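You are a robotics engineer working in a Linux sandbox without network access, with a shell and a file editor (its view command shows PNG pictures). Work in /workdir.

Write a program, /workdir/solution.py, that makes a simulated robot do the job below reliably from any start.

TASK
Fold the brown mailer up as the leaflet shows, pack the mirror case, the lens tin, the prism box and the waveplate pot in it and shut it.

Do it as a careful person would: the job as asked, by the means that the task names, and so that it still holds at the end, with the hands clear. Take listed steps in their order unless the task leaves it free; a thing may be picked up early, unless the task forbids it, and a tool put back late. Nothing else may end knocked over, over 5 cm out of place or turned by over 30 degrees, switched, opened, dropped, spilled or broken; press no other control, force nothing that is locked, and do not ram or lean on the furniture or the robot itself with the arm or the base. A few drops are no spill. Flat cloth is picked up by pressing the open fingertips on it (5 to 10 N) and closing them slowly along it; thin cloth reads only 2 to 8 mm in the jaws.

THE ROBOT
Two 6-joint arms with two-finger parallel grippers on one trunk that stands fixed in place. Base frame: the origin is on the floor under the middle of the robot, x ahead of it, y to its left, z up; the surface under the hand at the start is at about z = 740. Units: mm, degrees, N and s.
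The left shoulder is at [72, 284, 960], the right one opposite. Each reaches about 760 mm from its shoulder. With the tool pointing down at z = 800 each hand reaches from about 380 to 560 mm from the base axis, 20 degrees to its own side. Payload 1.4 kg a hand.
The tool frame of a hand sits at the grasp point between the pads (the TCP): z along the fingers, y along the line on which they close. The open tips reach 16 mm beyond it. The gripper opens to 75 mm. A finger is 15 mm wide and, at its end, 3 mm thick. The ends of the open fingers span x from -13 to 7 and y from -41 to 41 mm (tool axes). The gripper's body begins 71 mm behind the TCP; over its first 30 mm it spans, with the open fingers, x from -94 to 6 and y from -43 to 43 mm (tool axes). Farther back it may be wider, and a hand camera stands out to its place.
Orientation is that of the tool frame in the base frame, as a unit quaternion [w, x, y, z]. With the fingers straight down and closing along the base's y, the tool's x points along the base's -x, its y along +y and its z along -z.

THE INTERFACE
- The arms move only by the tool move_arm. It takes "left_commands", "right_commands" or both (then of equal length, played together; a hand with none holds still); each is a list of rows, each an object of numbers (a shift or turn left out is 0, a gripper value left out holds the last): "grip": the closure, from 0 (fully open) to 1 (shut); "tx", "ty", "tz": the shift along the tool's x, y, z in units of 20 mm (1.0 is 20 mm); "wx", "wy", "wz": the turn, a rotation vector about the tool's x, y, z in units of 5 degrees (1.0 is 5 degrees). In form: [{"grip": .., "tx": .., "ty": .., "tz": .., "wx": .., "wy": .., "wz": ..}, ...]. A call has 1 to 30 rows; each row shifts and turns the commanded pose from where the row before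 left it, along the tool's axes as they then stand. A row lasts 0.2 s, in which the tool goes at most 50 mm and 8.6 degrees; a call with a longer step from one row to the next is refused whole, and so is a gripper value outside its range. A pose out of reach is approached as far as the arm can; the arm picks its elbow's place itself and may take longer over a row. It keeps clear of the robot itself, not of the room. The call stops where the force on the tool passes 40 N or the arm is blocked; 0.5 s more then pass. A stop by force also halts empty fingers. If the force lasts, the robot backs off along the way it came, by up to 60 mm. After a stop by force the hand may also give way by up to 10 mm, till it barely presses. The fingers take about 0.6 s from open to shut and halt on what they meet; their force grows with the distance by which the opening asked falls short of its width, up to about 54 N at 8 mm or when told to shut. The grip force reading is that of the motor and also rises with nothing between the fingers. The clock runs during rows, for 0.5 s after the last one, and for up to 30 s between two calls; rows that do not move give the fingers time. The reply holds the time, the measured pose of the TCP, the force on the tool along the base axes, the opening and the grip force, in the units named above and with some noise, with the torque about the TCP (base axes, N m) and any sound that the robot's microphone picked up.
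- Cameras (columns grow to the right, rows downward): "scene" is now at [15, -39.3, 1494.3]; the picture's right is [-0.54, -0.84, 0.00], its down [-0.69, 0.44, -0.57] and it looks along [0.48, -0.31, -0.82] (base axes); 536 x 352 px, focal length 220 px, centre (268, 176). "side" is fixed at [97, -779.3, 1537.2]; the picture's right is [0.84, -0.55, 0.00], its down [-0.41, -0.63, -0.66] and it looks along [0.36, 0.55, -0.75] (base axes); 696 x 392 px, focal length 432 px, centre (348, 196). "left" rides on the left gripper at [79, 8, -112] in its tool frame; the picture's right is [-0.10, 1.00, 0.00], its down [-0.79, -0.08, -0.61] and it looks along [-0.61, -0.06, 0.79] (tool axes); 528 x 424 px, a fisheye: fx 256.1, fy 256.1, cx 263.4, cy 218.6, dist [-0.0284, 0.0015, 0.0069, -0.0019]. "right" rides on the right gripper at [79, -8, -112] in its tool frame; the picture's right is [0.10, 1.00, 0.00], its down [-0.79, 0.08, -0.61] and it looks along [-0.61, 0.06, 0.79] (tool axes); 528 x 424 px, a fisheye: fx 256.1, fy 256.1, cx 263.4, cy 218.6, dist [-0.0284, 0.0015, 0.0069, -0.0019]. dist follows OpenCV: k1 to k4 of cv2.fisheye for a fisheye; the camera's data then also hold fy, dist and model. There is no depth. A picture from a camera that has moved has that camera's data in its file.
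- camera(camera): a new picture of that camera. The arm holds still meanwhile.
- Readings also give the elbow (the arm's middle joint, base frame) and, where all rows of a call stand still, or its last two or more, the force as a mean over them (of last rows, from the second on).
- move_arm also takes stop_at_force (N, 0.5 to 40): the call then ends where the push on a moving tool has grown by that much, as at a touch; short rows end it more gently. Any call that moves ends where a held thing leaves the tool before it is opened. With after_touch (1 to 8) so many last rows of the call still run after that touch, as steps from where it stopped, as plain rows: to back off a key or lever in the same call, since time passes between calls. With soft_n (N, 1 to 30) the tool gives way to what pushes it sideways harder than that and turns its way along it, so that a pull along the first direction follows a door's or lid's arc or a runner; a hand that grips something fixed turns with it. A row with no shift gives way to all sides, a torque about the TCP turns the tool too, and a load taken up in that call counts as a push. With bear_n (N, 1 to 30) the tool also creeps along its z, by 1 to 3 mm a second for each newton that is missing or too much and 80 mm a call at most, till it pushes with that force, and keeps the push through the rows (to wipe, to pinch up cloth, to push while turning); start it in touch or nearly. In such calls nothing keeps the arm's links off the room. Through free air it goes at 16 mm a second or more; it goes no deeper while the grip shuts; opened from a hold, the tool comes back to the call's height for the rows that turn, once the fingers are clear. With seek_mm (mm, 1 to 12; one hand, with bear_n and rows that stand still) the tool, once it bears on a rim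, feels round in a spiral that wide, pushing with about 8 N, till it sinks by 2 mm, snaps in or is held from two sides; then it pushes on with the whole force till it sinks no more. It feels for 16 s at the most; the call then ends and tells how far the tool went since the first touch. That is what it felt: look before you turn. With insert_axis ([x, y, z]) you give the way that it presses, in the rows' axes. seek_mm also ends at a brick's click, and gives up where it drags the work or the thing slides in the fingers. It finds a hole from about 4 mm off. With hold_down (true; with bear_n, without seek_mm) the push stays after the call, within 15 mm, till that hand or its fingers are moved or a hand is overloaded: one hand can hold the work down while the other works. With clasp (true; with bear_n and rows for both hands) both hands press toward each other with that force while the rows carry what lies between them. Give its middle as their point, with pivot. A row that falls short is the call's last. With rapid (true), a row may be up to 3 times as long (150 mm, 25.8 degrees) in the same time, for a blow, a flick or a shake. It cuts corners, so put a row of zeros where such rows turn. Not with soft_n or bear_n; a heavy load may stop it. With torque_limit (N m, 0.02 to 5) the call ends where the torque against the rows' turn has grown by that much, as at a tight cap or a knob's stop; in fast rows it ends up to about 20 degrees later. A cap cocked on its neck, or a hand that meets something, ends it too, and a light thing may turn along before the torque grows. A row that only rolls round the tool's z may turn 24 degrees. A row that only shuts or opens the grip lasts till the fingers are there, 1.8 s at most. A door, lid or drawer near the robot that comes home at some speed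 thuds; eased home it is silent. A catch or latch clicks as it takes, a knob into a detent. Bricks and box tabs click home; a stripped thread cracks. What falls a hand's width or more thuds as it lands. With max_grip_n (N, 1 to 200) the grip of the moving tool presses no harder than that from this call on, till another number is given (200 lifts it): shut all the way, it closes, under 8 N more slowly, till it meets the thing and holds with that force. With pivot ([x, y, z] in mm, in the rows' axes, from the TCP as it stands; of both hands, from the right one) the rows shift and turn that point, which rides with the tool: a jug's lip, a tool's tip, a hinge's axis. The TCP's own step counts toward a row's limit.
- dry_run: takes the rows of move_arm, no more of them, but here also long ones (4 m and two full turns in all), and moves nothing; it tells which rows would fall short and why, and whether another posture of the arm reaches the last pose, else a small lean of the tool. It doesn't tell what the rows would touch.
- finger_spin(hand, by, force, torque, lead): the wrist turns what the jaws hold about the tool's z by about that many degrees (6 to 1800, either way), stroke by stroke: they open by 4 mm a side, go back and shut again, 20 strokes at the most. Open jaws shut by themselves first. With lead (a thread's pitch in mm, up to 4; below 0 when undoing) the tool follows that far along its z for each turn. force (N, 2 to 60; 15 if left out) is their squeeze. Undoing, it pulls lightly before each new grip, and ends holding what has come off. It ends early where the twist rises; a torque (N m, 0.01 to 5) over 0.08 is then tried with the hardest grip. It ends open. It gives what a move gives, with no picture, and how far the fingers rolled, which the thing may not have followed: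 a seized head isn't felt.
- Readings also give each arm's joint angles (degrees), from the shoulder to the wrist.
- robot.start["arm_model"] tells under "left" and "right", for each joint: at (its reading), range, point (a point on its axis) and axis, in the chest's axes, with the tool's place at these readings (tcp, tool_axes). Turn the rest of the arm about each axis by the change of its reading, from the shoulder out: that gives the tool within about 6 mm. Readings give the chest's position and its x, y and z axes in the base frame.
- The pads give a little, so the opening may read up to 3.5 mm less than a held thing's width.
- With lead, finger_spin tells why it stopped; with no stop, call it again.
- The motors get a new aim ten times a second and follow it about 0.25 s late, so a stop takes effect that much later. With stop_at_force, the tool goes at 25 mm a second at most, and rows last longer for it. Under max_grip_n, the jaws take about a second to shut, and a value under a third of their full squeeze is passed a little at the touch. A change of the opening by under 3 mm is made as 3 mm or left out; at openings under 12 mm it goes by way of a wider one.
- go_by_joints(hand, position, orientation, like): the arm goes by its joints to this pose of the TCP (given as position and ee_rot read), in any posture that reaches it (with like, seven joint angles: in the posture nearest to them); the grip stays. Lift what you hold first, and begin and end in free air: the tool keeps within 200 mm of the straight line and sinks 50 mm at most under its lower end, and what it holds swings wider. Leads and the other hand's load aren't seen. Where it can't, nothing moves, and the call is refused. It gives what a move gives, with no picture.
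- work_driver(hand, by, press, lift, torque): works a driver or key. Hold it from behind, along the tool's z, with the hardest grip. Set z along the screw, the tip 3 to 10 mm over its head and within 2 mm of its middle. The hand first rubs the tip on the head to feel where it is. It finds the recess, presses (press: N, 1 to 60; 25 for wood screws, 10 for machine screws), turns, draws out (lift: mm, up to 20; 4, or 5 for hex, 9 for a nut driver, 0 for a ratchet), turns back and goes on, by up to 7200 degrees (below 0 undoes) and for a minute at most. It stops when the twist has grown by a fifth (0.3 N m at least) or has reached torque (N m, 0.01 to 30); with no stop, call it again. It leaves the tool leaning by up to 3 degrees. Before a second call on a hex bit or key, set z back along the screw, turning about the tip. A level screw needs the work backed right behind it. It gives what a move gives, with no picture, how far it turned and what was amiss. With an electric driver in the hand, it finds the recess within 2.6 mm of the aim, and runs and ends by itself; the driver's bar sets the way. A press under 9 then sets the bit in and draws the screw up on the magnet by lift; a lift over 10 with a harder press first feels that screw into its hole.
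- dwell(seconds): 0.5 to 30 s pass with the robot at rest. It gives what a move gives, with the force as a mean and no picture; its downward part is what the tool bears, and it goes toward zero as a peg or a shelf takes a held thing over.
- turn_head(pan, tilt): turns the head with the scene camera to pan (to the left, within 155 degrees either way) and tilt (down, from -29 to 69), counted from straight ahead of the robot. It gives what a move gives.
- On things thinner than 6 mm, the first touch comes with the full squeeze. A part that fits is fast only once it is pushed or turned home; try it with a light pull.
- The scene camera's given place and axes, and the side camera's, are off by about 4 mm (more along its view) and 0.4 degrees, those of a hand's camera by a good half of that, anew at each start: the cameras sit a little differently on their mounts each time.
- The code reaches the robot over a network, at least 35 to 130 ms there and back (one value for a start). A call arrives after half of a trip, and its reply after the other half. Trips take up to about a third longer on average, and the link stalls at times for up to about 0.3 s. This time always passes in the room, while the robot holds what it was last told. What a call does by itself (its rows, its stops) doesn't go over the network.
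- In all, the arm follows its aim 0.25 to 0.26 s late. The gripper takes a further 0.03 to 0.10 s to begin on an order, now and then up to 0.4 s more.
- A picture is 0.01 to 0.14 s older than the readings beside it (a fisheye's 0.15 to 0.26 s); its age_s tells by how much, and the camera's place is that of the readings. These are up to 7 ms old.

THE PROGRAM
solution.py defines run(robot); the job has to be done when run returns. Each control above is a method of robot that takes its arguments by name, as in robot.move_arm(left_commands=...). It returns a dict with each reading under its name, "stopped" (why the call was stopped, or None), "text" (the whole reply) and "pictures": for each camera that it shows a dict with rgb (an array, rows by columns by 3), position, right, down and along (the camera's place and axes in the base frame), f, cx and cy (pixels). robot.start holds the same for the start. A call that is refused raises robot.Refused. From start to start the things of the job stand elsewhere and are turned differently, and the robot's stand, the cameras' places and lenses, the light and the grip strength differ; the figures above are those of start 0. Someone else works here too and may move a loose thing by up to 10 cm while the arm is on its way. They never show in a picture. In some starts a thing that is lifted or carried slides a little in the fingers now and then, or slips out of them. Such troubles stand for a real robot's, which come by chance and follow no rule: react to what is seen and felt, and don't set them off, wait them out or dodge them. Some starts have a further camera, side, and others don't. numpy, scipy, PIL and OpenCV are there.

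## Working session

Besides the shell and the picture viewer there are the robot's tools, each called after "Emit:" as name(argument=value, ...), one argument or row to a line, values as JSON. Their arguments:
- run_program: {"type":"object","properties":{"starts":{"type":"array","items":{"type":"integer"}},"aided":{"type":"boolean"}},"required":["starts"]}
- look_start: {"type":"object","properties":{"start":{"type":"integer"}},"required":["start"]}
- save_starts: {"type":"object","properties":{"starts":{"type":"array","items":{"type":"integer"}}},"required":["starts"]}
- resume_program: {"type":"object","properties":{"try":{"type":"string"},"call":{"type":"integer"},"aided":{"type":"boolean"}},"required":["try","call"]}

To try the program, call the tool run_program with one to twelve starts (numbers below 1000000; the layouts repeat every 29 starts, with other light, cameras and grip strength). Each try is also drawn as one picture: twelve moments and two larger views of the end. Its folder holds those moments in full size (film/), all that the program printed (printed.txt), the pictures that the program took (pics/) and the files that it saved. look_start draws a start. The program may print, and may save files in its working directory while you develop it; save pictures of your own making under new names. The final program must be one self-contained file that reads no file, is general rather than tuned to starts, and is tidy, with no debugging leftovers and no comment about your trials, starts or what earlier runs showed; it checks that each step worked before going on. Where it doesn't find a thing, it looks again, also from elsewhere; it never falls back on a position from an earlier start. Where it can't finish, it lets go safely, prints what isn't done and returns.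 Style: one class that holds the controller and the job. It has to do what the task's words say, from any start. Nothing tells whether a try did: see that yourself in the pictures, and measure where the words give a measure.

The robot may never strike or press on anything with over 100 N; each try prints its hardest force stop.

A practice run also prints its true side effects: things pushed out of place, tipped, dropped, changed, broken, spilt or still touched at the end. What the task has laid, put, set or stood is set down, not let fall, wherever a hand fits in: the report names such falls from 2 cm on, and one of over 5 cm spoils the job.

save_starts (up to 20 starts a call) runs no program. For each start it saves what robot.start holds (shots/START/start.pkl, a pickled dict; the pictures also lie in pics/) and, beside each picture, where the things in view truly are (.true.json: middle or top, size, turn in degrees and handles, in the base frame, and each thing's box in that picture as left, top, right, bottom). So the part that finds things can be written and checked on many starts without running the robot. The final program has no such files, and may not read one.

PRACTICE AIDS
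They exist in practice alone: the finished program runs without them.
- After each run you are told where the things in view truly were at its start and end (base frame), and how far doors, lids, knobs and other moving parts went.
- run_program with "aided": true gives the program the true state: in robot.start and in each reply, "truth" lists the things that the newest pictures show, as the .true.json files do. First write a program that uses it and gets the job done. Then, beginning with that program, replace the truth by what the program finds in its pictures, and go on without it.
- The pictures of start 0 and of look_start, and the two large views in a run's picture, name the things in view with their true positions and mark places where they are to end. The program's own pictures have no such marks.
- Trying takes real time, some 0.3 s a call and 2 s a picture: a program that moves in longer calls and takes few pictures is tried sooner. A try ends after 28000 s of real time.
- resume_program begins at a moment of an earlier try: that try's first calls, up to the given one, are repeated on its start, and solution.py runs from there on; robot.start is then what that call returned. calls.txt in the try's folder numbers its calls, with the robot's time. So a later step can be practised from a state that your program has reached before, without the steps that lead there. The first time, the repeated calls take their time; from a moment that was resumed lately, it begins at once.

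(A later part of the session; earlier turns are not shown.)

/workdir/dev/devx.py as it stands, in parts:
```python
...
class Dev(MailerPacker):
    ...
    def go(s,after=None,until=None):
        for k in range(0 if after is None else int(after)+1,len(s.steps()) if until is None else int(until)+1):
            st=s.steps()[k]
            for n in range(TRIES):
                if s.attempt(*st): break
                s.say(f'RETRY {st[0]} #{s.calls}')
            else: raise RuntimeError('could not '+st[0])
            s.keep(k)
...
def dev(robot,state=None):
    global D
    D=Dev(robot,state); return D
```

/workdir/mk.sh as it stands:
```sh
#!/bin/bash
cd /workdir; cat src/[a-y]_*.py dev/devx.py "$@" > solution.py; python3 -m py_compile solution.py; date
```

Emit:
run_program(
  starts=[101,102,103,104,105,106,107,108,109,110],
)

```text
start 101: the program ran to its end; ended at 1051 s after 508 calls; force stops 0; side effects: none; picture: runs/076_start101/film.png
truly, at the start (base frame, mm): brown mailer middle [361.0, -73.0, 741.0], turned -87.0 degrees; mirror case middle [383.0, 287.0, 749.0], turned 171.0 degrees; brown mailer inside top [365.0, -73.0, 743.0], turned -87.0 degrees; lens tin middle [254.0, 229.0, 749.0], turned -18.0 degrees; prism box middle [434.0, -528.0, 749.0], turned -136.0 degrees; waveplate pot middle [348.0, -389.0, 749.0], turned -166.0 degrees; brown mailer right front ear middle [270.0, -212.0, 741.0], turned to -0.0 degrees (shut 90.0, open 0.0); brown mailer right wall top middle [369.0, -248.0, 741.0], turned to 0.0 degrees (shut 90.0, open 0.0); brown mailer right outer wall middle [367.0, -213.0, 741.0], turned to 0.0 degrees (shut 90.0, open 0.0); brown mailer right inner wall middle [371.0, -282.0, 741.0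], turned to 0.0 degrees (shut 90.0, open 0.0); brown mailer left front ear middle [258.0, 57.0, 741.0], turned to -0.0 degrees (shut 90.0, open 0.0); brown mailer left outer wall middle [354.0, 67.0, 741.0], turned to 0.0 degrees (shut 90.0, open 0.0); brown mailer left wall top middle [353.0, 102.0, 741.0], turned to 0.0 degrees (shut 90.0, open 0.0); brown mailer left inner wall middle [351.0, 136.0, 741.0], turned to 0.0 degrees (shut 90.0, open 0.0); brown mailer right back ear middle [464.0, -203.0, 741.0], turned to 0.0 degrees (shut 90.0, open 0.0); brown mailer front wall middle [263.0, -78.0, 741.0], turned to 0.0 degrees (shut 90.0, open 0.0)
truly, at the end (base frame, mm): brown mailer middle [383.0, -1.0, 741.0], turned -91.0 degrees; mirror case middle [419.0, -33.0, 752.0], turned 178.0 degrees; brown mailer inside top [387.0, -1.0, 743.0], turned -91.0 degrees; lens tin middle [424.0, 27.0, 752.0], turned 59.0 degrees; prism box middle [363.0, 32.0, 752.0], turned 180.0 degrees; waveplate pot middle [360.0, -31.0, 752.0], turned -148.0 degrees; brown mailer right wall top middle [382.0, -107.0, 805.0], turned to 83.5 degrees (shut 90.0, open 0.0); brown mailer right front ear middle [345.0, -106.0, 772.0], turned to 89.6 degrees (shut 90.0, open 0.0); brown mailer left wall top middle [384.0, 104.0, 804.0], turned to 93.4 degrees (shut 90.0, open 0.0); brown mailer left front ear middle [347.0, 104.0, 772.0], turned to 89.6 degrees (shut 90.0, open 0.0); brown mailer right outer wall middle [382.0, -110.0, 773.0], turned to 89.6 degrees (shut 90.0, open 0.0); brown mailer left outer wall middle [384.0, 107.0, 773.0], turned to 89.6 degrees (shut 90.0, open 0.0); brown mailer right inner wall middle [382.0, -103.0, 774.0], turned to 95.8 degrees (shut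 90.0, open 0.0); brown mailer right lid wing middle [381.0, -96.0, 779.0], turned to 94.5 degrees (shut 90.0, open 0.0)
truly, parts that move: brown mailer right front ear turns from 90 (shut) to 0 (open) degrees: -0 at the start, -25.2 to 149.7 on the way, 89.6 at the end; brown mailer right wall top turns from 90 (shut) to 0 (open) degrees: 0 at the start, 0 to 98.4 on the way, 83.5 at the end; brown mailer right outer wall turns from 90 (shut) to 0 (open) degrees: 0 at the start, 0 to 90 on the way, 89.6 at the end; brown mailer right inner wall turns from 90 (shut) to 0 (open) degrees: 0 at the start, 0 to 109.5 on the way, 95.8 at the end; brown mailer left front ear turns from 90 (shut) to 0 (open) degrees: -0 at the start, -25.2 to 153.3 on the way, 89.6 at the end; brown mailer left outer wall turns from 90 (shut) to 0 (open) degrees: 0 at the start, 0 to 90 on the way, 89.6 at the end; brown mailer left wall top turns from 90 (shut) to 0 (open) degrees: 0 at the start, -1.1 to 98 on the way, 93.4 at the end; brown mailer left inner wall turns from 90 (shut) to 0 (open) degrees: 0 at the start, -1.2 to 104.7 on the way, 85.9 at the end
Trying to clear the table: the mirror case is not in the fingers
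The mailer is folded, packed and shut.

start 102: the program ran to its end; ended at 1008 s after 506 calls; force stops 0; side effects: none; picture: runs/076_start102/film.png
truly, at the start (base frame, mm): brown mailer middle [349.0, 90.0, 741.0], turned -150.0 degrees; mirror case middle [260.0, 483.0, 749.0], turned -171.0 degrees; brown mailer inside top [351.0, 87.0, 743.0], turned -150.0 degrees; lens tin middle [407.0, 419.0, 749.0], turned 56.0 degrees; prism box middle [356.0, -328.0, 749.0], turned 31.0 degrees; waveplate pot middle [327.0, -242.0, 749.0], turned -72.0 degrees; brown mailer front wall middle [301.0, 175.0, 741.0], turned to 0.0 degrees (shut 90.0, open 0.0); brown mailer left front ear middle [418.0, 241.0, 741.0], turned to -0.0 degrees (shut 90.0, open 0.0); brown mailer right back ear middle [279.0, -60.0, 741.0], turned to 0.0 degrees (shut 90.0, open 0.0); brown mailer left outer wall middle [471.0, 159.0, 741.0], turned to 0.0 degrees (shut 90.0, open 0.0); brown mailer right front ear middle [184.0, 108.0, 741.0], turned to -0.0 degrees (shut 90.0, open 0.0); brown mailer right outer wall middle [227.0, 21.0, 741.0], turned to -0.0 degrees (shut 90.0, open 0.0); brown mailer right wall top middle [197.0, 4.0, 741.0], turned to -0.0 degrees (shut 90.0, open 0.0); brown mailer right lid wing middle [341.0, -140.0, 741.0], turned to 0.0 degrees (shut 90.0, open 0.0); brown mailer left wall top middle [501.0, 177.0, 741.0], turned to 0.0 degrees (shut 90.0, open 0.0); brown mailer right inner wall middle [167.0, -13.0, 741.0], turned to -0.0 degrees (shut 90.0, open 0.0)
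truly, at the end (base frame, mm): brown mailer middle [384.0, -2.0, 741.0], turned -90.0 degrees; mirror case middle [421.0, -31.0, 752.0], turned 90.0 degrees; brown mailer inside top [388.0, -2.0, 743.0], turned -90.0 degrees; lens tin middle [425.0, 29.0, 752.0], turned 37.0 degrees; prism box middle [365.0, 31.0, 752.0], turned 1.0 degrees; waveplate pot middle [361.0, -33.0, 752.0], turned -83.0 degrees; brown mailer right wall top middle [384.0, -107.0, 804.0], turned to 94.5 degrees (shut 90.0, open 0.0); brown mailer left wall top middle [384.0, 103.0, 804.0], turned to 92.7 degrees (shut 90.0, open 0.0); brown mailer right front ear middle [347.0, -107.0, 772.0], turned to 89.6 degrees (shut 90.0, open 0.0); brown mailer left front ear middle [347.0, 103.0, 772.0], turned to 89.6 degrees (shut 90.0, open 0.0); brown mailer right outer wall middle [384.0, -110.0, 773.0], turned to 89.6 degrees (shut 90.0, open 0.0); brown mailer left outer wall middle [384.0, 107.0, 773.0], turned to 89.6 degrees (shut 90.0, open 0.0)
truly, parts that move: brown mailer front wall turns from 90 (shut) to 0 (open) degrees: 0 at the start, 0 to 145.3 on the way, 89.2 at the end; brown mailer left front ear turns from 90 (shut) to 0 (open) degrees: -0 at the start, -24.7 to 152.4 on the way, 89.6 at the end; brown mailer right back ear turns from 90 (shut) to 0 (open) degrees: 0 at the start, -21.4 to 145.7 on the way, 89.6 at the end; brown mailer left outer wall turns from 90 (shut) to 0 (open) degrees: 0 at the start, 0 to 90.4 on the way, 89.6 at the end; brown mailer right front ear turns from 90 (shut) to 0 (open) degrees: -0 at the start, -24.7 to 153 on the way, 89.6 at the end; brown mailer right outer wall turns from 90 (shut) to 0 (open) degrees: -0 at the start, -0 to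 90 on the way, 89.6 at the end; brown mailer right wall top turns from 90 (shut) to 0 (open) degrees: -0 at the start, -1.2 to 98.2 on the way, 94.5 at the end; brown mailer right lid wing turns from 90 (shut) to 0 (open) degrees: 0 at the start, 0 to 172 on the way, 93.9 at the end
Trying to pack the prism box: the prism box is not in the fingers
The mailer is folded, packed and shut.

start 103: the program ran to its end; ended at 1026 s after 526 calls; force stops 0; side effects: none; picture: runs/076_start103/film.png
truly, at the start (base frame, mm): brown mailer middle [521.0, -100.0, 741.0], turned 131.0 degrees; mirror case middle [517.0, 205.0, 749.0], turned 67.0 degrees; brown mailer inside top [518.0, -103.0, 743.0], turned 131.0 degrees; lens tin middle [419.0, 303.0, 749.0], turned -155.0 degrees; prism box middle [378.0, -418.0, 749.0], turned -179.0 degrees; waveplate pot middle [542.0, -377.0, 749.0], turned -74.0 degrees; brown mailer right lid wing middle [294.0, -138.0, 741.0], turned to 0.0 degrees (shut 90.0, open 0.0); brown mailer right inner wall middle [383.0, 58.0, 741.0], turned to 0.0 degrees (shut 90.0, open 0.0); brown mailer lid middle [374.0, -228.0, 741.0], turned to 0.0 degrees (shut 90.0, open 0.0); brown mailer right wall top middle [406.0, 32.0, 741.0], turned to 0.0 degrees (shut 90.0, open 0.0); brown mailer tuck flap middle [304.0, -289.0, 741.0], turned to -0.0 degrees (shut 90.0, open 0.0); brown mailer right back ear middle [359.0, -62.0, 741.0], turned to 0.0 degrees (shut 90.0, open 0.0); brown mailer right outer wall middle [429.0, 5.0, 741.0], turned to 0.0 degrees (shut 90.0, open 0.0); brown mailer back wall middle [447.0, -165.0, 741.0], turned to -0.0 degrees (shut 90.0, open 0.0); brown mailer right front ear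 middle [505.0, 65.0, 741.0], turned to -0.0 degrees (shut 90.0, open 0.0); brown mailer left lid wing middle [452.0, -320.0, 741.0], turned to 0.0 degrees (shut 90.0, open 0.0)
truly, at the end (base frame, mm): brown mailer middle [380.0, 3.0, 741.0], turned -89.0 degrees; mirror case middle [415.0, -30.0, 752.0], turned 91.0 degrees; brown mailer inside top [384.0, 3.0, 743.0], turned -89.0 degrees; prism box middle [361.0, 36.0, 752.0], turned -179.0 degrees; waveplate pot middle [357.0, -27.0, 752.0], turned -64.0 degrees; brown mailer left wall top middle [379.0, 108.0, 804.0], turned to 93.2 degrees (shut 90.0, open 0.0); brown mailer left front ear middle [342.0, 108.0, 772.0], turned to 89.6 degrees (shut 90.0, open 0.0); brown mailer right wall top middle [381.0, -102.0, 804.0], turned to 93.8 degrees (shut 90.0, open 0.0); brown mailer right front ear middle [344.0, -103.0, 772.0], turned to 89.6 degrees (shut 90.0, open 0.0); brown mailer left outer wall middle [379.0, 111.0, 773.0], turned to 89.6 degrees (shut 90.0, open 0.0); brown mailer left inner wall middle [379.0, 104.0, 773.0], turned to 86.1 degrees (shut 90.0, open 0.0); brown mailer right outer wall middle [381.0, -106.0, 773.0], turned to 89.6 degrees (shut 90.0, open 0.0); brown mailer left lid wing middle [378.0, 98.0, 779.0], turned to 95.0 degrees (shut 90.0, open 0.0)
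truly, parts that move: brown mailer right lid wing turns from 90 (shut) to 0 (open) degrees: 0 at the start, -0.9 to 172 on the way, 94.5 at the end; brown mailer right inner wall turns from 90 (shut) to 0 (open) degrees: 0 at the start, -1.6 to 108.9 on the way, 85.5 at the end; brown mailer lid turns from 90 (shut) to 0 (open) degrees: 0 at the start, -38.4 to 90.8 on the way, 90.8 at the end; brown mailer right wall top turns from 90 (shut) to 0 (open) degrees: 0 at the start, -1.6 to 98.2 on the way, 93.8 at the end; brown mailer tuck flap turns from 90 (shut) to 0 (open) degrees: -0 at the start, -1.4 to 116.9 on the way, 88.8 at the end; brown mailer right back ear turns from 90 (shut) to 0 (open) degrees: 0 at the start, -24.8 to 146.5 on the way, 89.6 at the end; brown mailer right outer wall turns from 90 (shut) to 0 (open) degrees: 0 at the start, -0.3 to 89.9 on the way, 89.6 at the end; brown mailer back wall turns from 90 (shut) to 0 (open) degrees: -0 at the start, -0 to 146.5 on the way, 91.2 at the end
The mailer is folded, packed and shut.

start 104: the program ran to its end; ended at 1046 s after 537 calls; force stops 0; side effects: none; picture: runs/076_start104/film.png
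truly, at the start (base frame, mm): brown mailer middle [387.0, -51.0, 741.0], turned -102.0 degrees; mirror case middle [407.0, 279.0, 749.0], turned -20.0 degrees; brown mailer inside top [391.0, -52.0, 743.0], turned -102.0 degrees; lens tin middle [580.0, 131.0, 749.0], turned -86.0 degrees; prism box middle [534.0, -320.0, 749.0], turned -11.0 degrees; waveplate pot middle [546.0, -396.0, 749.0], turned 139.0 degrees; brown mailer left front ear middle [322.0, 102.0, 741.0], turned to -0.0 degrees (shut 90.0, open 0.0); brown mailer left outer wall middle [417.0, 86.0, 741.0], turned to 0.0 degrees (shut 90.0, open 0.0); brown mailer left wall top middle [425.0, 120.0, 741.0], turned to 0.0 degrees (shut 90.0, open 0.0); brown mailer left inner wall middle [432.0, 154.0, 741.0], turned to 0.0 degrees (shut 90.0, open 0.0); brown mailer front wall middle [292.0, -30.0, 741.0], turned to 0.0 degrees (shut 90.0, open 0.0); brown mailer left back ear middle [511.0, 60.0, 741.0], turned to 0.0 degrees (shut 90.0, open 0.0); brown mailer back wall middle [483.0, -72.0, 741.0], turned to -0.0 degrees (shut 90.0, open 0.0); brown mailer right front ear middle [264.0, -162.0, 741.0], turned to -0.0 degrees (shut 90.0, open 0.0); brown mailer right inner wall middle [343.0, -255.0, 741.0], turned to 0.0 degrees (shut 90.0, open 0.0); brown mailer left lid wing middle [605.0, 25.0, 741.0], turned to 0.0 degrees (shut 90.0, open 0.0)
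truly, at the end (base frame, mm): brown mailer middle [385.0, 1.0, 741.0], turned -89.0 degrees; mirror case middle [423.0, -29.0, 752.0], turned 0.0 degrees; brown mailer inside top [389.0, 1.0, 743.0], turned -89.0 degrees; lens tin middle [423.0, 31.0, 752.0], turned -78.0 degrees; prism box middle [365.0, 34.0, 752.0], turned 2.0 degrees; waveplate pot middle [361.0, -30.0, 752.0], turned 151.0 degrees; brown mailer left wall top middle [384.0, 106.0, 805.0], turned to 82.5 degrees (shut 90.0, open 0.0); brown mailer right wall top middle [386.0, -104.0, 805.0], turned to 83.6 degrees (shut 90.0, open 0.0); brown mailer left front ear middle [347.0, 106.0, 772.0], turned to 89.6 degrees (shut 90.0, open 0.0); brown mailer left outer wall middle [384.0, 109.0, 773.0], turned to 89.6 degrees (shut 90.0, open 0.0); brown mailer right outer wall middle [386.0, -108.0, 773.0], turned to 89.6 degrees (shut 90.0, open 0.0); brown mailer left inner wall middle [384.0, 102.0, 774.0], turned to 96.8 degrees (shut 90.0, open 0.0)
truly, parts that move: brown mailer left front ear turns from 90 (shut) to 0 (open) degrees: -0 at the start, -21.1 to 151.9 on the way, 89.6 at the end; brown mailer left outer wall turns from 90 (shut) to 0 (open) degrees: 0 at the start, 0 to 89.9 on the way, 89.6 at the end; brown mailer left wall top turns from 90 (shut) to 0 (open) degrees: 0 at the start, -0.2 to 97.9 on the way, 82.5 at the end; brown mailer left inner wall turns from 90 (shut) to 0 (open) degrees: 0 at the start, 0 to 106.9 on the way, 96.8 at the end; brown mailer front wall turns from 90 (shut) to 0 (open) degrees: 0 at the start, 0 to 144 on the way, 89.2 at the end; brown mailer left back ear turns from 90 (shut) to 0 (open) degrees: 0 at the start, -21.3 to 147.2 on the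 way, 89.6 at the end; brown mailer back wall turns from 90 (shut) to 0 (open) degrees: -0 at the start, -0 to 145.3 on the way, 91.2 at the end; brown mailer right front ear turns from 90 (shut) to 0 (open) degrees: -0 at the start, -21.1 to 149.5 on the way, 89.6 at the end
Trying to clear the table: the lens tin is not in the fingers
The mailer is folded, packed and shut.

start 105: the program ran to its end; ended at 1033 s after 520 calls; force stops 0; side effects: none; picture: runs/076_start105/film.png
truly, at the start (base frame, mm): brown mailer middle [404.0, -1.0, 741.0], turned -136.0 degrees; mirror case middle [502.0, 282.0, 749.0], turned -100.0 degrees; brown mailer inside top [407.0, -4.0, 743.0], turned -136.0 degrees; lens tin middle [655.0, 394.0, 749.0], turned 68.0 degrees; prism box middle [348.0, -338.0, 749.0], turned -42.0 degrees; waveplate pot middle [550.0, -366.0, 749.0], turned 75.0 degrees; brown mailer right wall top middle [279.0, -123.0, 741.0], turned to 0.0 degrees (shut 90.0, open 0.0); brown mailer right outer wall middle [304.0, -99.0, 741.0], turned to 0.0 degrees (shut 90.0, open 0.0); brown mailer right inner wall middle [254.0, -147.0, 741.0], turned to 0.0 degrees (shut 90.0, open 0.0); brown mailer right back ear middle [375.0, -165.0, 741.0], turned to 0.0 degrees (shut 90.0, open 0.0); brown mailer right front ear middle [240.0, -26.0, 741.0], turned to -0.0 degrees (shut 90.0, open 0.0); brown mailer right lid wing middle [454.0, -226.0, 741.0], turned to 0.0 degrees (shut 90.0, open 0.0); brown mailer back wall middle [472.0, -72.0, 741.0], turned to -0.0 degrees (shut 90.0, open 0.0); brown mailer front wall middle [336.0, 69.0, 741.0], turned to 0.0 degrees (shut 90.0, open 0.0); brown mailer lid middle [540.0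, -141.0, 741.0], turned to 0.0 degrees (shut 90.0, open 0.0); brown mailer tuck flap middle [604.0, -207.0, 741.0], turned to -0.0 degrees (shut 90.0, open 0.0)
truly, at the end (base frame, mm): brown mailer middle [380.0, 1.0, 741.0], turned -89.0 degrees; mirror case middle [416.0, -30.0, 752.0], turned -89.0 degrees; brown mailer inside top [384.0, 2.0, 743.0], turned -89.0 degrees; lens tin middle [415.0, 29.0, 752.0], turned 58.0 degrees; prism box middle [359.0, 36.0, 752.0], turned 2.0 degrees; waveplate pot middle [358.0, -28.0, 752.0], turned 80.0 degrees; brown mailer left wall top middle [378.0, 107.0, 804.0], turned to 93.6 degrees (shut 90.0, open 0.0); brown mailer left front ear middle [341.0, 106.0, 772.0], turned to 89.6 degrees (shut 90.0, open 0.0); brown mailer right wall top middle [382.0, -104.0, 804.0], turned to 94.9 degrees (shut 90.0, open 0.0); brown mailer right front ear middle [345.0, -104.0, 772.0], turned to 89.6 degrees (shut 90.0, open 0.0); brown mailer left outer wall middle [378.0, 110.0, 773.0], turned to 89.6 degrees (shut 90.0, open 0.0); brown mailer left inner wall middle [378.0, 103.0, 773.0], turned to 85.8 degrees (shut 90.0, open 0.0); brown mailer right outer wall middle [382.0, -107.0, 773.0], turned to 89.6 degrees (shut 90.0, open 0.0); brown mailer left lid wing middle [378.0, 96.0, 779.0], turned to 95.1 degrees (shut 90.0, open 0.0)
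truly, parts that move: brown mailer right wall top turns from 90 (shut) to 0 (open) degrees: 0 at the start, -1.6 to 98.2 on the way, 94.9 at the end; brown mailer right outer wall turns from 90 (shut) to 0 (open) degrees: 0 at the start, 0 to 89.8 on the way, 89.6 at the end; brown mailer right inner wall turns from 90 (shut) to 0 (open) degrees: 0 at the start, -1.5 to 104.6 on the way, 85.5 at the end; brown mailer right back ear turns from 90 (shut) to 0 (open) degrees: 0 at the start, -27.1 to 147.6 on the way, 89.6 at the end; brown mailer right front ear turns from 90 (shut) to 0 (open) degrees: -0 at the start, -22.1 to 149.1 on the way, 89.6 at the end; brown mailer right lid wing turns from 90 (shut) to 0 (open) degrees: 0 at the start, -0.7 to 172 on the way, 94.6 at the end; brown mailer back wall turns from 90 (shut) to 0 (open) degrees: -0 at the start, -0 to 147.2 on the way, 91.2 at the end; brown mailer front wall turns from 90 (shut) to 0 (open) degrees: 0 at the start, 0 to 144.4 on the way, 89.2 at the end
Trying to clear the table: the waveplate pot is not in the fingers
The mailer is folded, packed and shut.

start 106: the program ran to its end; ended at 1043 s after 507 calls; force stops 0; side effects: none; picture: runs/076_start106/film.png
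truly, at the start (base frame, mm): brown mailer middle [425.0, -120.0, 741.0], turned -41.0 degrees; mirror case middle [375.0, 221.0, 749.0], turned 93.0 degrees; brown mailer inside top [427.0, -117.0, 743.0], turned -41.0 degrees; lens tin middle [273.0, 229.0, 749.0], turned -122.0 degrees; prism box middle [358.0, -388.0, 749.0], turned -140.0 degrees; waveplate pot middle [349.0, -499.0, 749.0], turned -19.0 degrees; brown mailer left inner wall middle [266.0, 16.0, 741.0], turned to 0.0 degrees (shut 90.0, open 0.0); brown mailer front wall middle [361.0, -194.0, 741.0], turned to 0.0 degrees (shut 90.0, open 0.0); brown mailer left wall top middle [292.0, -6.0, 741.0], turned to 0.0 degrees (shut 90.0, open 0.0); brown mailer left outer wall middle [318.0, -29.0, 741.0], turned to 0.0 degrees (shut 90.0, open 0.0); brown mailer left back ear middle [385.0, 42.0, 741.0], turned to 0.0 degrees (shut 90.0, open 0.0); brown mailer left front ear middle [259.0, -106.0, 741.0], turned to -0.0 degrees (shut 90.0, open 0.0); brown mailer right front ear middle [464.0, -281.0, 741.0], turned to -0.0 degrees (shut 90.0, open 0.0); brown mailer left lid wing middle [461.0, 108.0, 741.0], turned to 0.0 degrees (shut 90.0, open 0.0); brown mailer right outer wall middle [531.0, -211.0, 741.0], turned to 0.0 degrees (shut 90.0, open 0.0); brown mailer back wall middle [489.0, -45.0, 741.0], turned to -0.0 degrees (shut 90.0, open 0.0)
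truly, at the end (base frame, mm): brown mailer middle [379.0, 12.0, 741.0], turned -92.0 degrees; mirror case middle [415.0, -21.0, 752.0], turned 88.0 degrees; brown mailer inside top [383.0, 11.0, 743.0], turned -92.0 degrees; lens tin middle [420.0, 38.0, 752.0], turned -79.0 degrees; prism box middle [360.0, 46.0, 752.0], turned 180.0 degrees; waveplate pot middle [356.0, -19.0, 752.0], turned 13.0 degrees; brown mailer left wall top middle [382.0, 117.0, 804.0], turned to 93.7 degrees (shut 90.0, open 0.0); brown mailer left front ear middle [345.0, 118.0, 772.0], turned to 89.6 degrees (shut 90.0, open 0.0); brown mailer left outer wall middle [382.0, 120.0, 773.0], turned to 89.6 degrees (shut 90.0, open 0.0); brown mailer left inner wall middle [382.0, 113.0, 773.0], turned to 85.7 degrees (shut 90.0, open 0.0); brown mailer right wall top middle [375.0, -94.0, 805.0], turned to 82.9 degrees (shut 90.0, open 0.0); brown mailer left lid wing middle [381.0, 107.0, 779.0], turned to 94.6 degrees (shut 90.0, open 0.0); brown mailer right front ear middle [338.0, -92.0, 772.0], turned to 89.6 degrees (shut 90.0, open 0.0)
truly, parts that move: brown mailer left inner wall turns from 90 (shut) to 0 (open) degrees: 0 at the start, -1.1 to 109.6 on the way, 85.7 at the end; brown mailer front wall turns from 90 (shut) to 0 (open) degrees: 0 at the start, -0.8 to 143.2 on the way, 89.2 at the end; brown mailer left wall top turns from 90 (shut) to 0 (open) degrees: 0 at the start, -1.1 to 98.2 on the way, 93.7 at the end; brown mailer left outer wall turns from 90 (shut) to 0 (open) degrees: 0 at the start, 0 to 90 on the way, 89.6 at the end; brown mailer left back ear turns from 90 (shut) to 0 (open) degrees: 0 at the start, -21.9 to 148 on the way, 89.6 at the end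; brown mailer left front ear turns from 90 (shut) to 0 (open) degrees: -0 at the start, -19.1 to 154.5 on the way, 89.6 at the end; brown mailer right front ear turns from 90 (shut) to 0 (open) degrees: -0 at the start, -19.1 to 154.6 on the way, 89.6 at the end; brown mailer left lid wing turns from 90 (shut) to 0 (open) degrees: 0 at the start, 0 to 172 on the way, 94.6 at the end
The mailer is folded, packed and shut.

start 107: the program ran to its end; ended at 1007 s after 495 calls; force stops 0; side effects: none; picture: runs/076_start107/film.png
truly, at the start (base frame, mm): brown mailer middle [364.0, -62.0, 741.0], turned -54.0 degrees; mirror case middle [394.0, 328.0, 749.0], turned 173.0 degrees; brown mailer inside top [367.0, -60.0, 743.0], turned -54.0 degrees; lens tin middle [286.0, 230.0, 749.0], turned -67.0 degrees; prism box middle [385.0, -384.0, 749.0], turned 19.0 degrees; waveplate pot middle [467.0, -535.0, 749.0], turned 10.0 degrees; brown mailer left outer wall middle [281.0, 51.0, 741.0], turned to 0.0 degrees (shut 90.0, open 0.0); brown mailer left wall top middle [261.0, 79.0, 741.0], turned to 0.0 degrees (shut 90.0, open 0.0); brown mailer left inner wall middle [240.0, 106.0, 741.0], turned to 0.0 degrees (shut 90.0, open 0.0); brown mailer left front ear middle [206.0, -11.0, 741.0], turned to -0.0 degrees (shut 90.0, open 0.0); brown mailer left back ear middle [362.0, 104.0, 741.0], turned to 0.0 degrees (shut 90.0, open 0.0); brown mailer right front ear middle [365.0, -228.0, 741.0], turned to -0.0 degrees (shut 90.0, open 0.0); brown mailer front wall middle [285.0, -120.0, 741.0], turned to 0.0 degrees (shut 90.0, open 0.0); brown mailer right outer wall middle [447.0, -175.0, 741.0], turned to 0.0 degrees (shut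 90.0, open 0.0); brown mailer right wall top middle [467.0, -203.0, 741.0], turned to 0.0 degrees (shut 90.0, open 0.0); brown mailer back wall middle [443.0, -4.0, 741.0], turned to -0.0 degrees (shut 90.0, open 0.0)
truly, at the end (base frame, mm): brown mailer middle [382.0, 1.0, 741.0], turned -90.0 degrees; mirror case middle [419.0, -28.0, 752.0], turned -180.0 degrees; brown mailer inside top [386.0, 1.0, 743.0], turned -90.0 degrees; lens tin middle [422.0, 32.0, 752.0], turned -16.0 degrees; prism box middle [361.0, 33.0, 752.0], turned 0.0 degrees; waveplate pot middle [357.0, -30.0, 752.0], turned 41.0 degrees; brown mailer left wall top middle [381.0, 106.0, 805.0], turned to 88.3 degrees (shut 90.0, open 0.0); brown mailer right wall top middle [382.0, -104.0, 805.0], turned to 89.1 degrees (shut 90.0, open 0.0); brown mailer left front ear middle [344.0, 106.0, 772.0], turned to 89.6 degrees (shut 90.0, open 0.0); brown mailer right front ear middle [345.0, -104.0, 772.0], turned to 89.6 degrees (shut 90.0, open 0.0); brown mailer left outer wall middle [381.0, 109.0, 773.0], turned to 89.6 degrees (shut 90.0, open 0.0); brown mailer right outer wall middle [382.0, -108.0, 773.0], turned to 89.6 degrees (shut 90.0, open 0.0); brown mailer left inner wall middle [381.0, 102.0, 774.0], turned to 91.0 degrees (shut 90.0, open 0.0)
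truly, parts that move: brown mailer left outer wall turns from 90 (shut) to 0 (open) degrees: 0 at the start, 0 to 89.9 on the way, 89.6 at the end; brown mailer left wall top turns from 90 (shut) to 0 (open) degrees: 0 at the start, -1 to 98.2 on the way, 88.3 at the end; brown mailer left inner wall turns from 90 (shut) to 0 (open) degrees: 0 at the start, -1.1 to 108.9 on the way, 91 at the end; brown mailer left front ear turns from 90 (shut) to 0 (open) degrees: -0 at the start, -16.9 to 153.1 on the way, 89.6 at the end; brown mailer left back ear turns from 90 (shut) to 0 (open) degrees: 0 at the start, -22.7 to 145.8 on the way, 89.6 at the end; brown mailer right front ear turns from 90 (shut) to 0 (open) degrees: -0 at the start, -16.9 to 149.9 on the way, 89.6 at the end; brown mailer front wall turns from 90 (shut) to 0 (open) degrees: 0 at the start, -0.3 to 142.5 on the way, 89.2 at the end; brown mailer right outer wall turns from 90 (shut) to 0 (open) degrees: 0 at the start, 0 to 89.9 on the way, 89.6 at the end
The mailer is folded, packed and shut.

start 108: the program ran to its end; ended at 566 s after 261 calls; force stops 0; side effects: none; picture: runs/076_start108/film.png
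truly, at the start (base frame, mm): brown mailer middle [408.0, -152.0, 741.0], turned -72.0 degrees; mirror case middle [411.0, 222.0, 749.0], turned 22.0 degrees; brown mailer inside top [412.0, -151.0, 743.0], turned -72.0 degrees; lens tin middle [597.0, 184.0, 749.0], turned 139.0 degrees; prism box middle [395.0, -542.0, 749.0], turned -140.0 degrees; waveplate pot middle [651.0, -539.0, 749.0], turned 104.0 degrees; brown mailer left front ear middle [275.0, -52.0, 741.0], turned to -0.0 degrees (shut 90.0, open 0.0); brown mailer left wall top middle [356.0, 15.0, 741.0], turned to 0.0 degrees (shut 90.0, open 0.0); brown mailer left inner wall middle [345.0, 48.0, 741.0], turned to 0.0 degrees (shut 90.0, open 0.0); brown mailer left outer wall middle [366.0, -18.0, 741.0], turned to 0.0 degrees (shut 90.0, open 0.0); brown mailer right front ear middle [357.0, -310.0, 741.0], turned to -0.0 degrees (shut 90.0, open 0.0); brown mailer left back ear middle [460.0, 6.0, 741.0], turned to 0.0 degrees (shut 90.0, open 0.0); brown mailer front wall middle [315.0, -181.0, 741.0], turned to 0.0 degrees (shut 90.0, open 0.0); brown mailer right outer wall middle [450.0, -285.0, 741.0], turned to 0.0 degrees (shut 90.0, open 0.0); brown mailer right wall top middle [461.0, -319.0, 741.0], turned to 0.0 degrees (shut 90.0, open 0.0); brown mailer right inner wall middle [471.0, -351.0, 741.0], turned to 0.0 degrees (shut 90.0, open 0.0)
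truly, at the end (base frame, mm): brown mailer middle [381.0, 18.0, 741.0], turned -86.0 degrees; mirror case middle [400.0, 428.0, 749.0], turned 21.0 degrees; brown mailer inside top [385.0, 18.0, 743.0], turned -86.0 degrees; lens tin middle [491.0, 407.0, 749.0], turned 165.0 degrees; prism box middle [395.0, -542.0, 749.0], turned -140.0 degrees; waveplate pot middle [487.0, -472.0, 749.0], turned 104.0 degrees; brown mailer left inner wall middle [368.0, 226.0, 742.0], turned to -0.3 degrees (shut 90.0, open 0.0); brown mailer left wall top middle [370.0, 192.0, 742.0], turned to -0.3 degrees (shut 90.0, open 0.0); brown mailer left front ear middle [300.0, 147.0, 771.0], turned to -8.9 degrees (shut 90.0, open 0.0); brown mailer right inner wall middle [394.0, -191.0, 742.0], turned to -0.0 degrees (shut 90.0, open 0.0); brown mailer left lid wing middle [467.0, 144.0, 868.0], turned to 0.1 degrees (shut 90.0, open 0.0); brown mailer left outer wall middle [373.0, 157.0, 742.0], turned to 0.3 degrees (shut 90.0, open 0.0); brown mailer right wall top middle [392.0, -157.0, 742.0], turned to 0.1 degrees (shut 90.0, open 0.0); brown mailer left back ear middle [449.0, 157.0, 770.0], turned to -5.8 degrees (shut 90.0, open 0.0); brown mailer right front ear middle [348.0, -99.0, 774.0], turned to 71.4 degrees (shut 90.0, open 0.0); brown mailer right outer wall middle [390.0, -122.0, 742.0], turned to 0.0 degrees (shut 90.0, open 0.0)
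truly, parts that move: brown mailer left front ear turns from 90 (shut) to 0 (open) degrees: -0 at the start, -21.9 to 0.1 on the way, -8.9 at the end; brown mailer left wall top turns from 90 (shut) to 0 (open) degrees: 0 at the start, -1.6 to 0 on the way, -0.3 at the end; brown mailer left inner wall turns from 90 (shut) to 0 (open) degrees: 0 at the start, -1.6 to 0 on the way, -0.3 at the end; brown mailer left outer wall turns from 90 (shut) to 0 (open) degrees: 0 at the start, -0.2 to 0.5 on the way, 0.3 at the end; brown mailer right front ear turns from 90 (shut) to 0 (open) degrees: -0 at the start, -21.9 to 121.2 on the way, 71.4 at the end; brown mailer left back ear turns from 90 (shut) to 0 (open) degrees: 0 at the start, -17.9 to 0.1 on the way, -5.8 at the end; brown mailer front wall turns from 90 (shut) to 0 (open) degrees: 0 at the start, 0 to 144.3 on the way, 86.2 at the end; brown mailer right outer wall turns from 90 (shut) to 0 (open) degrees: 0 at the start, 0 to 0.4 on the way, 0 at the end
Trying to fold the right ears in: the right hand cannot reach [ 519. -196.  803.]
Trying to fold the right ears in: the right hand cannot reach [ 514. -187.  803.]
Stopped: I could not fold the right ears in. Not done: fold the right ears in; fold the left ears in; raise the left side; raise the right side; square the back wall; roll the right side in; roll the left side in; fold the right wing; fold the left wing; fold the tuck flap; pack the mirror case; pack the lens tin; pack the prism box; pack the waveplate pot; shut the lid

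start 109: the program ran to its end; ended at 1019 s after 514 calls; force stops 0; side effects: none; picture: runs/076_start109/film.png
truly, at the start (base frame, mm): brown mailer middle [316.0, -25.0, 741.0], turned -111.0 degrees; mirror case middle [516.0, 312.0, 749.0], turned -170.0 degrees; brown mailer inside top [320.0, -26.0, 743.0], turned -111.0 degrees; lens tin middle [295.0, 350.0, 749.0], turned -177.0 degrees; prism box middle [328.0, -357.0, 749.0], turned -18.0 degrees; waveplate pot middle [496.0, -340.0, 749.0], turned 6.0 degrees; brown mailer right outer wall middle [266.0, -156.0, 741.0], turned to 0.0 degrees (shut 90.0, open 0.0); brown mailer front wall middle [225.0, 10.0, 741.0], turned to 0.0 degrees (shut 90.0, open 0.0); brown mailer right wall top middle [254.0, -188.0, 741.0], turned to 0.0 degrees (shut 90.0, open 0.0); brown mailer left front ear middle [274.0, 135.0, 741.0], turned to -0.0 degrees (shut 90.0, open 0.0); brown mailer right back ear middle [359.0, -186.0, 741.0], turned to 0.0 degrees (shut 90.0, open 0.0); brown mailer right inner wall middle [242.0, -220.0, 741.0], turned to 0.0 degrees (shut 90.0, open 0.0); brown mailer left outer wall middle [366.0, 106.0, 741.0], turned to 0.0 degrees (shut 90.0, open 0.0); brown mailer right front ear middle [178.0, -117.0, 741.0], turned to -0.0 degrees (shut 90.0, open 0.0); brown mailer left wall top middle [379.0, 138.0, 741.0], turned to 0.0 degrees (shut 90.0, open 0.0); brown mailer back wall middle [408.0, -60.0, 741.0], turned to -0.0 degrees (shut 90.0, open 0.0)
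truly, at the end (base frame, mm): brown mailer middle [384.0, 13.0, 741.0], turned -92.0 degrees; mirror case middle [420.0, -21.0, 752.0], turned 177.0 degrees; brown mailer inside top [388.0, 13.0, 743.0], turned -92.0 degrees; lens tin middle [425.0, 40.0, 752.0], turned 108.0 degrees; prism box middle [365.0, 45.0, 752.0], turned 0.0 degrees; waveplate pot middle [357.0, -19.0, 752.0], turned 10.0 degrees; brown mailer left wall top middle [388.0, 118.0, 804.0], turned to 94.7 degrees (shut 90.0, open 0.0); brown mailer left front ear middle [351.0, 119.0, 772.0], turned to 89.6 degrees (shut 90.0, open 0.0); brown mailer left outer wall middle [389.0, 121.0, 773.0], turned to 89.6 degrees (shut 90.0, open 0.0); brown mailer left inner wall middle [388.0, 114.0, 773.0], turned to 84.6 degrees (shut 90.0, open 0.0); brown mailer left lid wing middle [387.0, 108.0, 779.0], turned to 94.8 degrees (shut 90.0, open 0.0); brown mailer right wall top middle [380.0, -92.0, 805.0], turned to 90.4 degrees (shut 90.0, open 0.0); brown mailer right front ear middle [343.0, -91.0, 772.0], turned to 89.6 degrees (shut 90.0, open 0.0)
truly, parts that move: brown mailer right outer wall turns from 90 (shut) to 0 (open) degrees: 0 at the start, 0 to 90.1 on the way, 89.6 at the end; brown mailer front wall turns from 90 (shut) to 0 (open) degrees: 0 at the start, 0 to 145.4 on the way, 89.2 at the end; brown mailer right wall top turns from 90 (shut) to 0 (open) degrees: 0 at the start, -1.2 to 98.2 on the way, 90.4 at the end; brown mailer left front ear turns from 90 (shut) to 0 (open) degrees: -0 at the start, -25.1 to 153 on the way, 89.6 at the end; brown mailer right back ear turns from 90 (shut) to 0 (open) degrees: 0 at the start, -23.7 to 145.3 on the way, 89.6 at the end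; brown mailer right inner wall turns from 90 (shut) to 0 (open) degrees: 0 at the start, -1.2 to 103 on the way, 89 at the end; brown mailer left outer wall turns from 90 (shut) to 0 (open) degrees: 0 at the start, -0.1 to 90 on the way, 89.6 at the end; brown mailer right front ear turns from 90 (shut) to 0 (open) degrees: -0 at the start, -25.1 to 154.6 on the way, 89.6 at the end
The mailer is folded, packed and shut.

start 110: the program ran to its end; ended at 1007 s after 483 calls; force stops 0; side effects: none; picture: runs/076_start110/film.png
truly, at the start (base frame, mm): brown mailer middle [448.0, 58.0, 741.0], turned 31.0 degrees; mirror case middle [552.0, 350.0, 749.0], turned 63.0 degrees; brown mailer inside top [446.0, 62.0, 743.0], turned 31.0 degrees; lens tin middle [345.0, 480.0, 749.0], turned -150.0 degrees; prism box middle [295.0, -247.0, 749.0], turned -58.0 degrees; waveplate pot middle [410.0, -393.0, 749.0], turned -176.0 degrees; brown mailer left inner wall middle [268.0, -48.0, 741.0], turned to 0.0 degrees (shut 90.0, open 0.0); brown mailer left wall top middle [298.0, -31.0, 741.0], turned to 0.0 degrees (shut 90.0, open 0.0); brown mailer left outer wall middle [328.0, -13.0, 741.0], turned to 0.0 degrees (shut 90.0, open 0.0); brown mailer left front ear middle [381.0, -94.0, 741.0], turned to -0.0 degrees (shut 90.0, open 0.0); brown mailer left back ear middle [283.0, 73.0, 741.0], turned to 0.0 degrees (shut 90.0, open 0.0); brown mailer left lid wing middle [245.0, 166.0, 741.0], turned to 0.0 degrees (shut 90.0, open 0.0); brown mailer front wall middle [498.0, -26.0, 741.0], turned to 0.0 degrees (shut 90.0, open 0.0); brown mailer back wall middle [398.0, 143.0, 741.0], turned to -0.0 degrees (shut 90.0, open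 0.0); brown mailer tuck flap middle [302.0, 306.0, 741.0], turned to -0.0 degrees (shut 90.0, open 0.0); brown mailer lid middle [349.0, 226.0, 741.0], turned to 0.0 degrees (shut 90.0, open 0.0)
truly, at the end (base frame, mm): brown mailer middle [385.0, 0.0, 741.0], turned -90.0 degrees; mirror case middle [421.0, -32.0, 752.0], turned 88.0 degrees; brown mailer inside top [389.0, 0.0, 743.0], turned -90.0 degrees; lens tin middle [426.0, 28.0, 752.0], turned 177.0 degrees; prism box middle [365.0, 33.0, 752.0], turned 1.0 degrees; waveplate pot middle [363.0, -30.0, 752.0], turned -162.0 degrees; brown mailer left wall top middle [385.0, 105.0, 804.0], turned to 93.5 degrees (shut 90.0, open 0.0); brown mailer right wall top middle [384.0, -106.0, 804.0], turned to 93.8 degrees (shut 90.0, open 0.0); brown mailer left front ear middle [348.0, 105.0, 772.0], turned to 89.6 degrees (shut 90.0, open 0.0); brown mailer right front ear middle [347.0, -105.0, 772.0], turned to 89.6 degrees (shut 90.0, open 0.0); brown mailer left outer wall middle [385.0, 108.0, 773.0], turned to 89.6 degrees (shut 90.0, open 0.0); brown mailer right outer wall middle [384.0, -109.0, 773.0], turned to 89.6 degrees (shut 90.0, open 0.0); brown mailer left inner wall middle [385.0, 101.0, 773.0], turned to 85.8 degrees (shut 90.0, open 0.0)
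truly, parts that move: brown mailer left inner wall turns from 90 (shut) to 0 (open) degrees: 0 at the start, 0 to 110.6 on the way, 85.8 at the end; brown mailer left wall top turns from 90 (shut) to 0 (open) degrees: 0 at the start, 0 to 98.2 on the way, 93.5 at the end; brown mailer left outer wall turns from 90 (shut) to 0 (open) degrees: 0 at the start, 0 to 90.3 on the way, 89.6 at the end; brown mailer left front ear turns from 90 (shut) to 0 (open) degrees: -0 at the start, -18.1 to 153.6 on the way, 89.6 at the end; brown mailer left back ear turns from 90 (shut) to 0 (open) degrees: 0 at the start, -22.9 to 146.1 on the way, 89.6 at the end; brown mailer left lid wing turns from 90 (shut) to 0 (open) degrees: 0 at the start, -0.9 to 172 on the way, 95.1 at the end; brown mailer front wall turns from 90 (shut) to 0 (open) degrees: 0 at the start, 0 to 142.9 on the way, 89.2 at the end; brown mailer back wall turns from 90 (shut) to 0 (open) degrees: -0 at the start, -0 to 145.8 on the way, 91.2 at the end
The mailer is folded, packed and shut.
```

View /workdir/runs/076_start108/film.png

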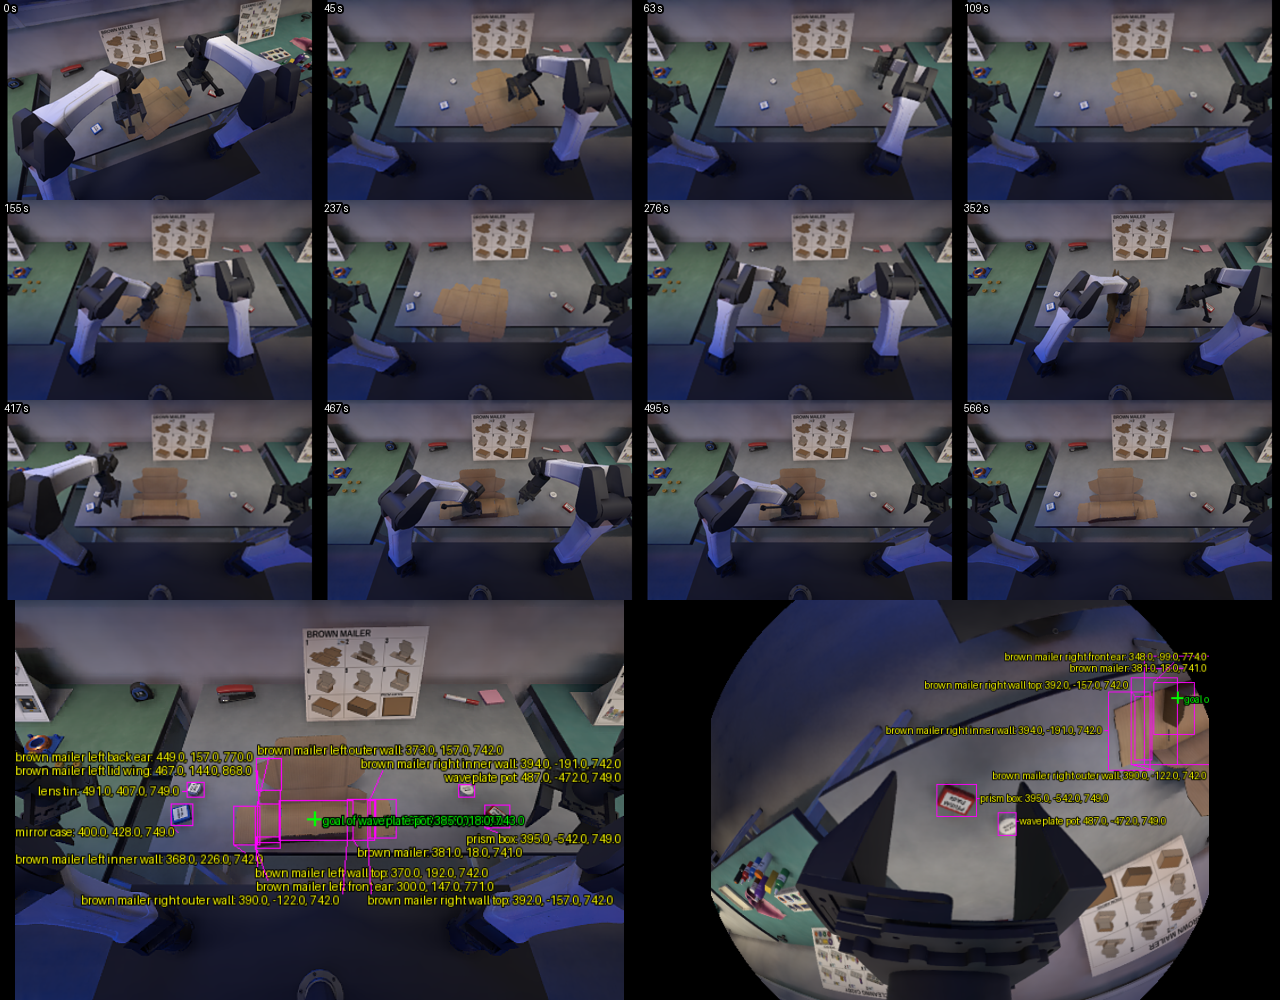

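```bash
cd /workdir && ls runs/076_start108 runs/076_start108/pics | tr '\n' ' '; sed -n 165,261p runs/076_start108/calls.txt | awk '{printf "%s:%s:%s ", $1,$2,substr($4,1,4)}'
```

```text
runs/076_start108: calls.txt film film.png pics printed.txt solution.py  runs/076_start108/pics: 000_left.json 000_left.png 000_right.json 000_right.png 000_scene.json 000_scene.png 000_side.json 000_side.png 006_scene.json 006_scene.png 007_scene.json 007_scene.png 009_left.json 009_left.png 012_left.json 012_left.png 014_left.json 014_left.png 017_left.json 017_left.png 022_right.json 022_right.png 025_right.json 025_right.png 027_right.json 027_right.png 030_right.json 030_right.png 033_scene.json 033_scene.png 034_scene.json 034_scene.png 035_scene.json 035_scene.png 039_scene.json 039_scene.png 040_scene.json 040_scene.png 042_right.json 042_right.png 061_scene.json 061_scene.png 064_left.json 064_left.png 082_scene.json 082_scene.png 085_left.json 085_left.png 102_scene.json 102_scene.png 103_scene.json 103_scene.png 117_scene.json 117_scene.png 131_scene.json 131_scene.png 133_left.json 133_left.png 135_left.json 135_left.png 138_left.json 138_left.png 140_left.json 140_left.png 145_right.json 145_right.png 148_right.json 148_right.png 150_right.json 150_right.png 152_right.json 152_right.png 156_scene.json 156_scene.png 157_scene.json 157_scene.png 158_scene.json 158_scene.png 162_scene.json 162_scene.png 188_scene.json 188_scene.png 193_scene.json 193_scene.png 204_scene.json 204_scene.png 208_scene.json 208_scene.png 219_scene.json 219_scene.png 220_scene.json 220_scene.png 230_scene.json 230_scene.png 235_scene.json 235_scene.png 246_scene.json 246_scene.png 257_scene.json 257_scene.png 258_scene.json 258_scene.png 263_scene.json 263_scene.png 274_scene.json 274_scene.png 285_scene.json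 285_scene.png 165:301.3:move 166:301.4:came 167:304.4:move 168:311.1:move 169:312.1:move 170:316.3:move 171:317.4:move 172:338.1:dwel 173:340.7:move 174:342.0:move 175:342.1:came 176:347.8:move 177:349.2:move 178:351.9:move 179:352.0:came 180:354.0:move 181:355.8:move 182:359.0:move 183:379.6:dwel 184:383.5:move 185:386.1:move 186:392.2:move 187:393.1:go_b 188:393.9:go_b 189:394.0:came 190:395.4:came 191:401.7:move 192:402.7:move 193:404.5:move 194:410.3:move 195:411.1:move 196:412.6:move 197:413.6:move 198:416.8:move 199:416.9:came 200:421.0:move 201:422.0:move 202:423.8:move 203:425.5:move 204:425.6:came 205:428.8:move 206:430.4:move 207:434.2:move 208:444.9:dwel 209:448.1:move 210:449.9:move 211:453.4:move 212:464.0:dwel 213:466.6:move 214:466.7:came 215:470.5:move 216:472.5:move 217:473.9:move 218:475.0:move 219:476.2:move 220:477.6:move 221:478.6:move 222:483.3:move 223:484.1:go_b 224:484.9:go_b 225:485.0:came 226:485.9:came 227:490.7:move 228:491.7:move 229:493.5:move 230:495.2:move 231:495.3:came 232:498.5:move 233:500.1:move 234:504.0:move 235:514.6:dwel 236:517.9:move 237:519.7:move 238:523.1:move 239:533.7:dwel 240:536.4:move 241:536.5:came 242:540.0:move 243:542.0:move 244:543.4:move 245:544.4:move 246:545.7:move 247:547.1:move 248:548.1:move 249:553.0:move 250:553.8:go_b 251:554.7:go_b 252:554.8:came 253:556.6:move 254:558.1:move 255:559.2:move 256:560.4:move 257:561.8:move 258:562.9:move 259:564.1:move 260:564.9:go_b 261:565.7:go_b 
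```

```bash
cd /workdir && cat > dev/upto7.py <<'E'
def job(robot):
    dev(robot).go(None,7)
E
./mk.sh dev/upto7.py
```

```text
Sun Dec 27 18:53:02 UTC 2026
```

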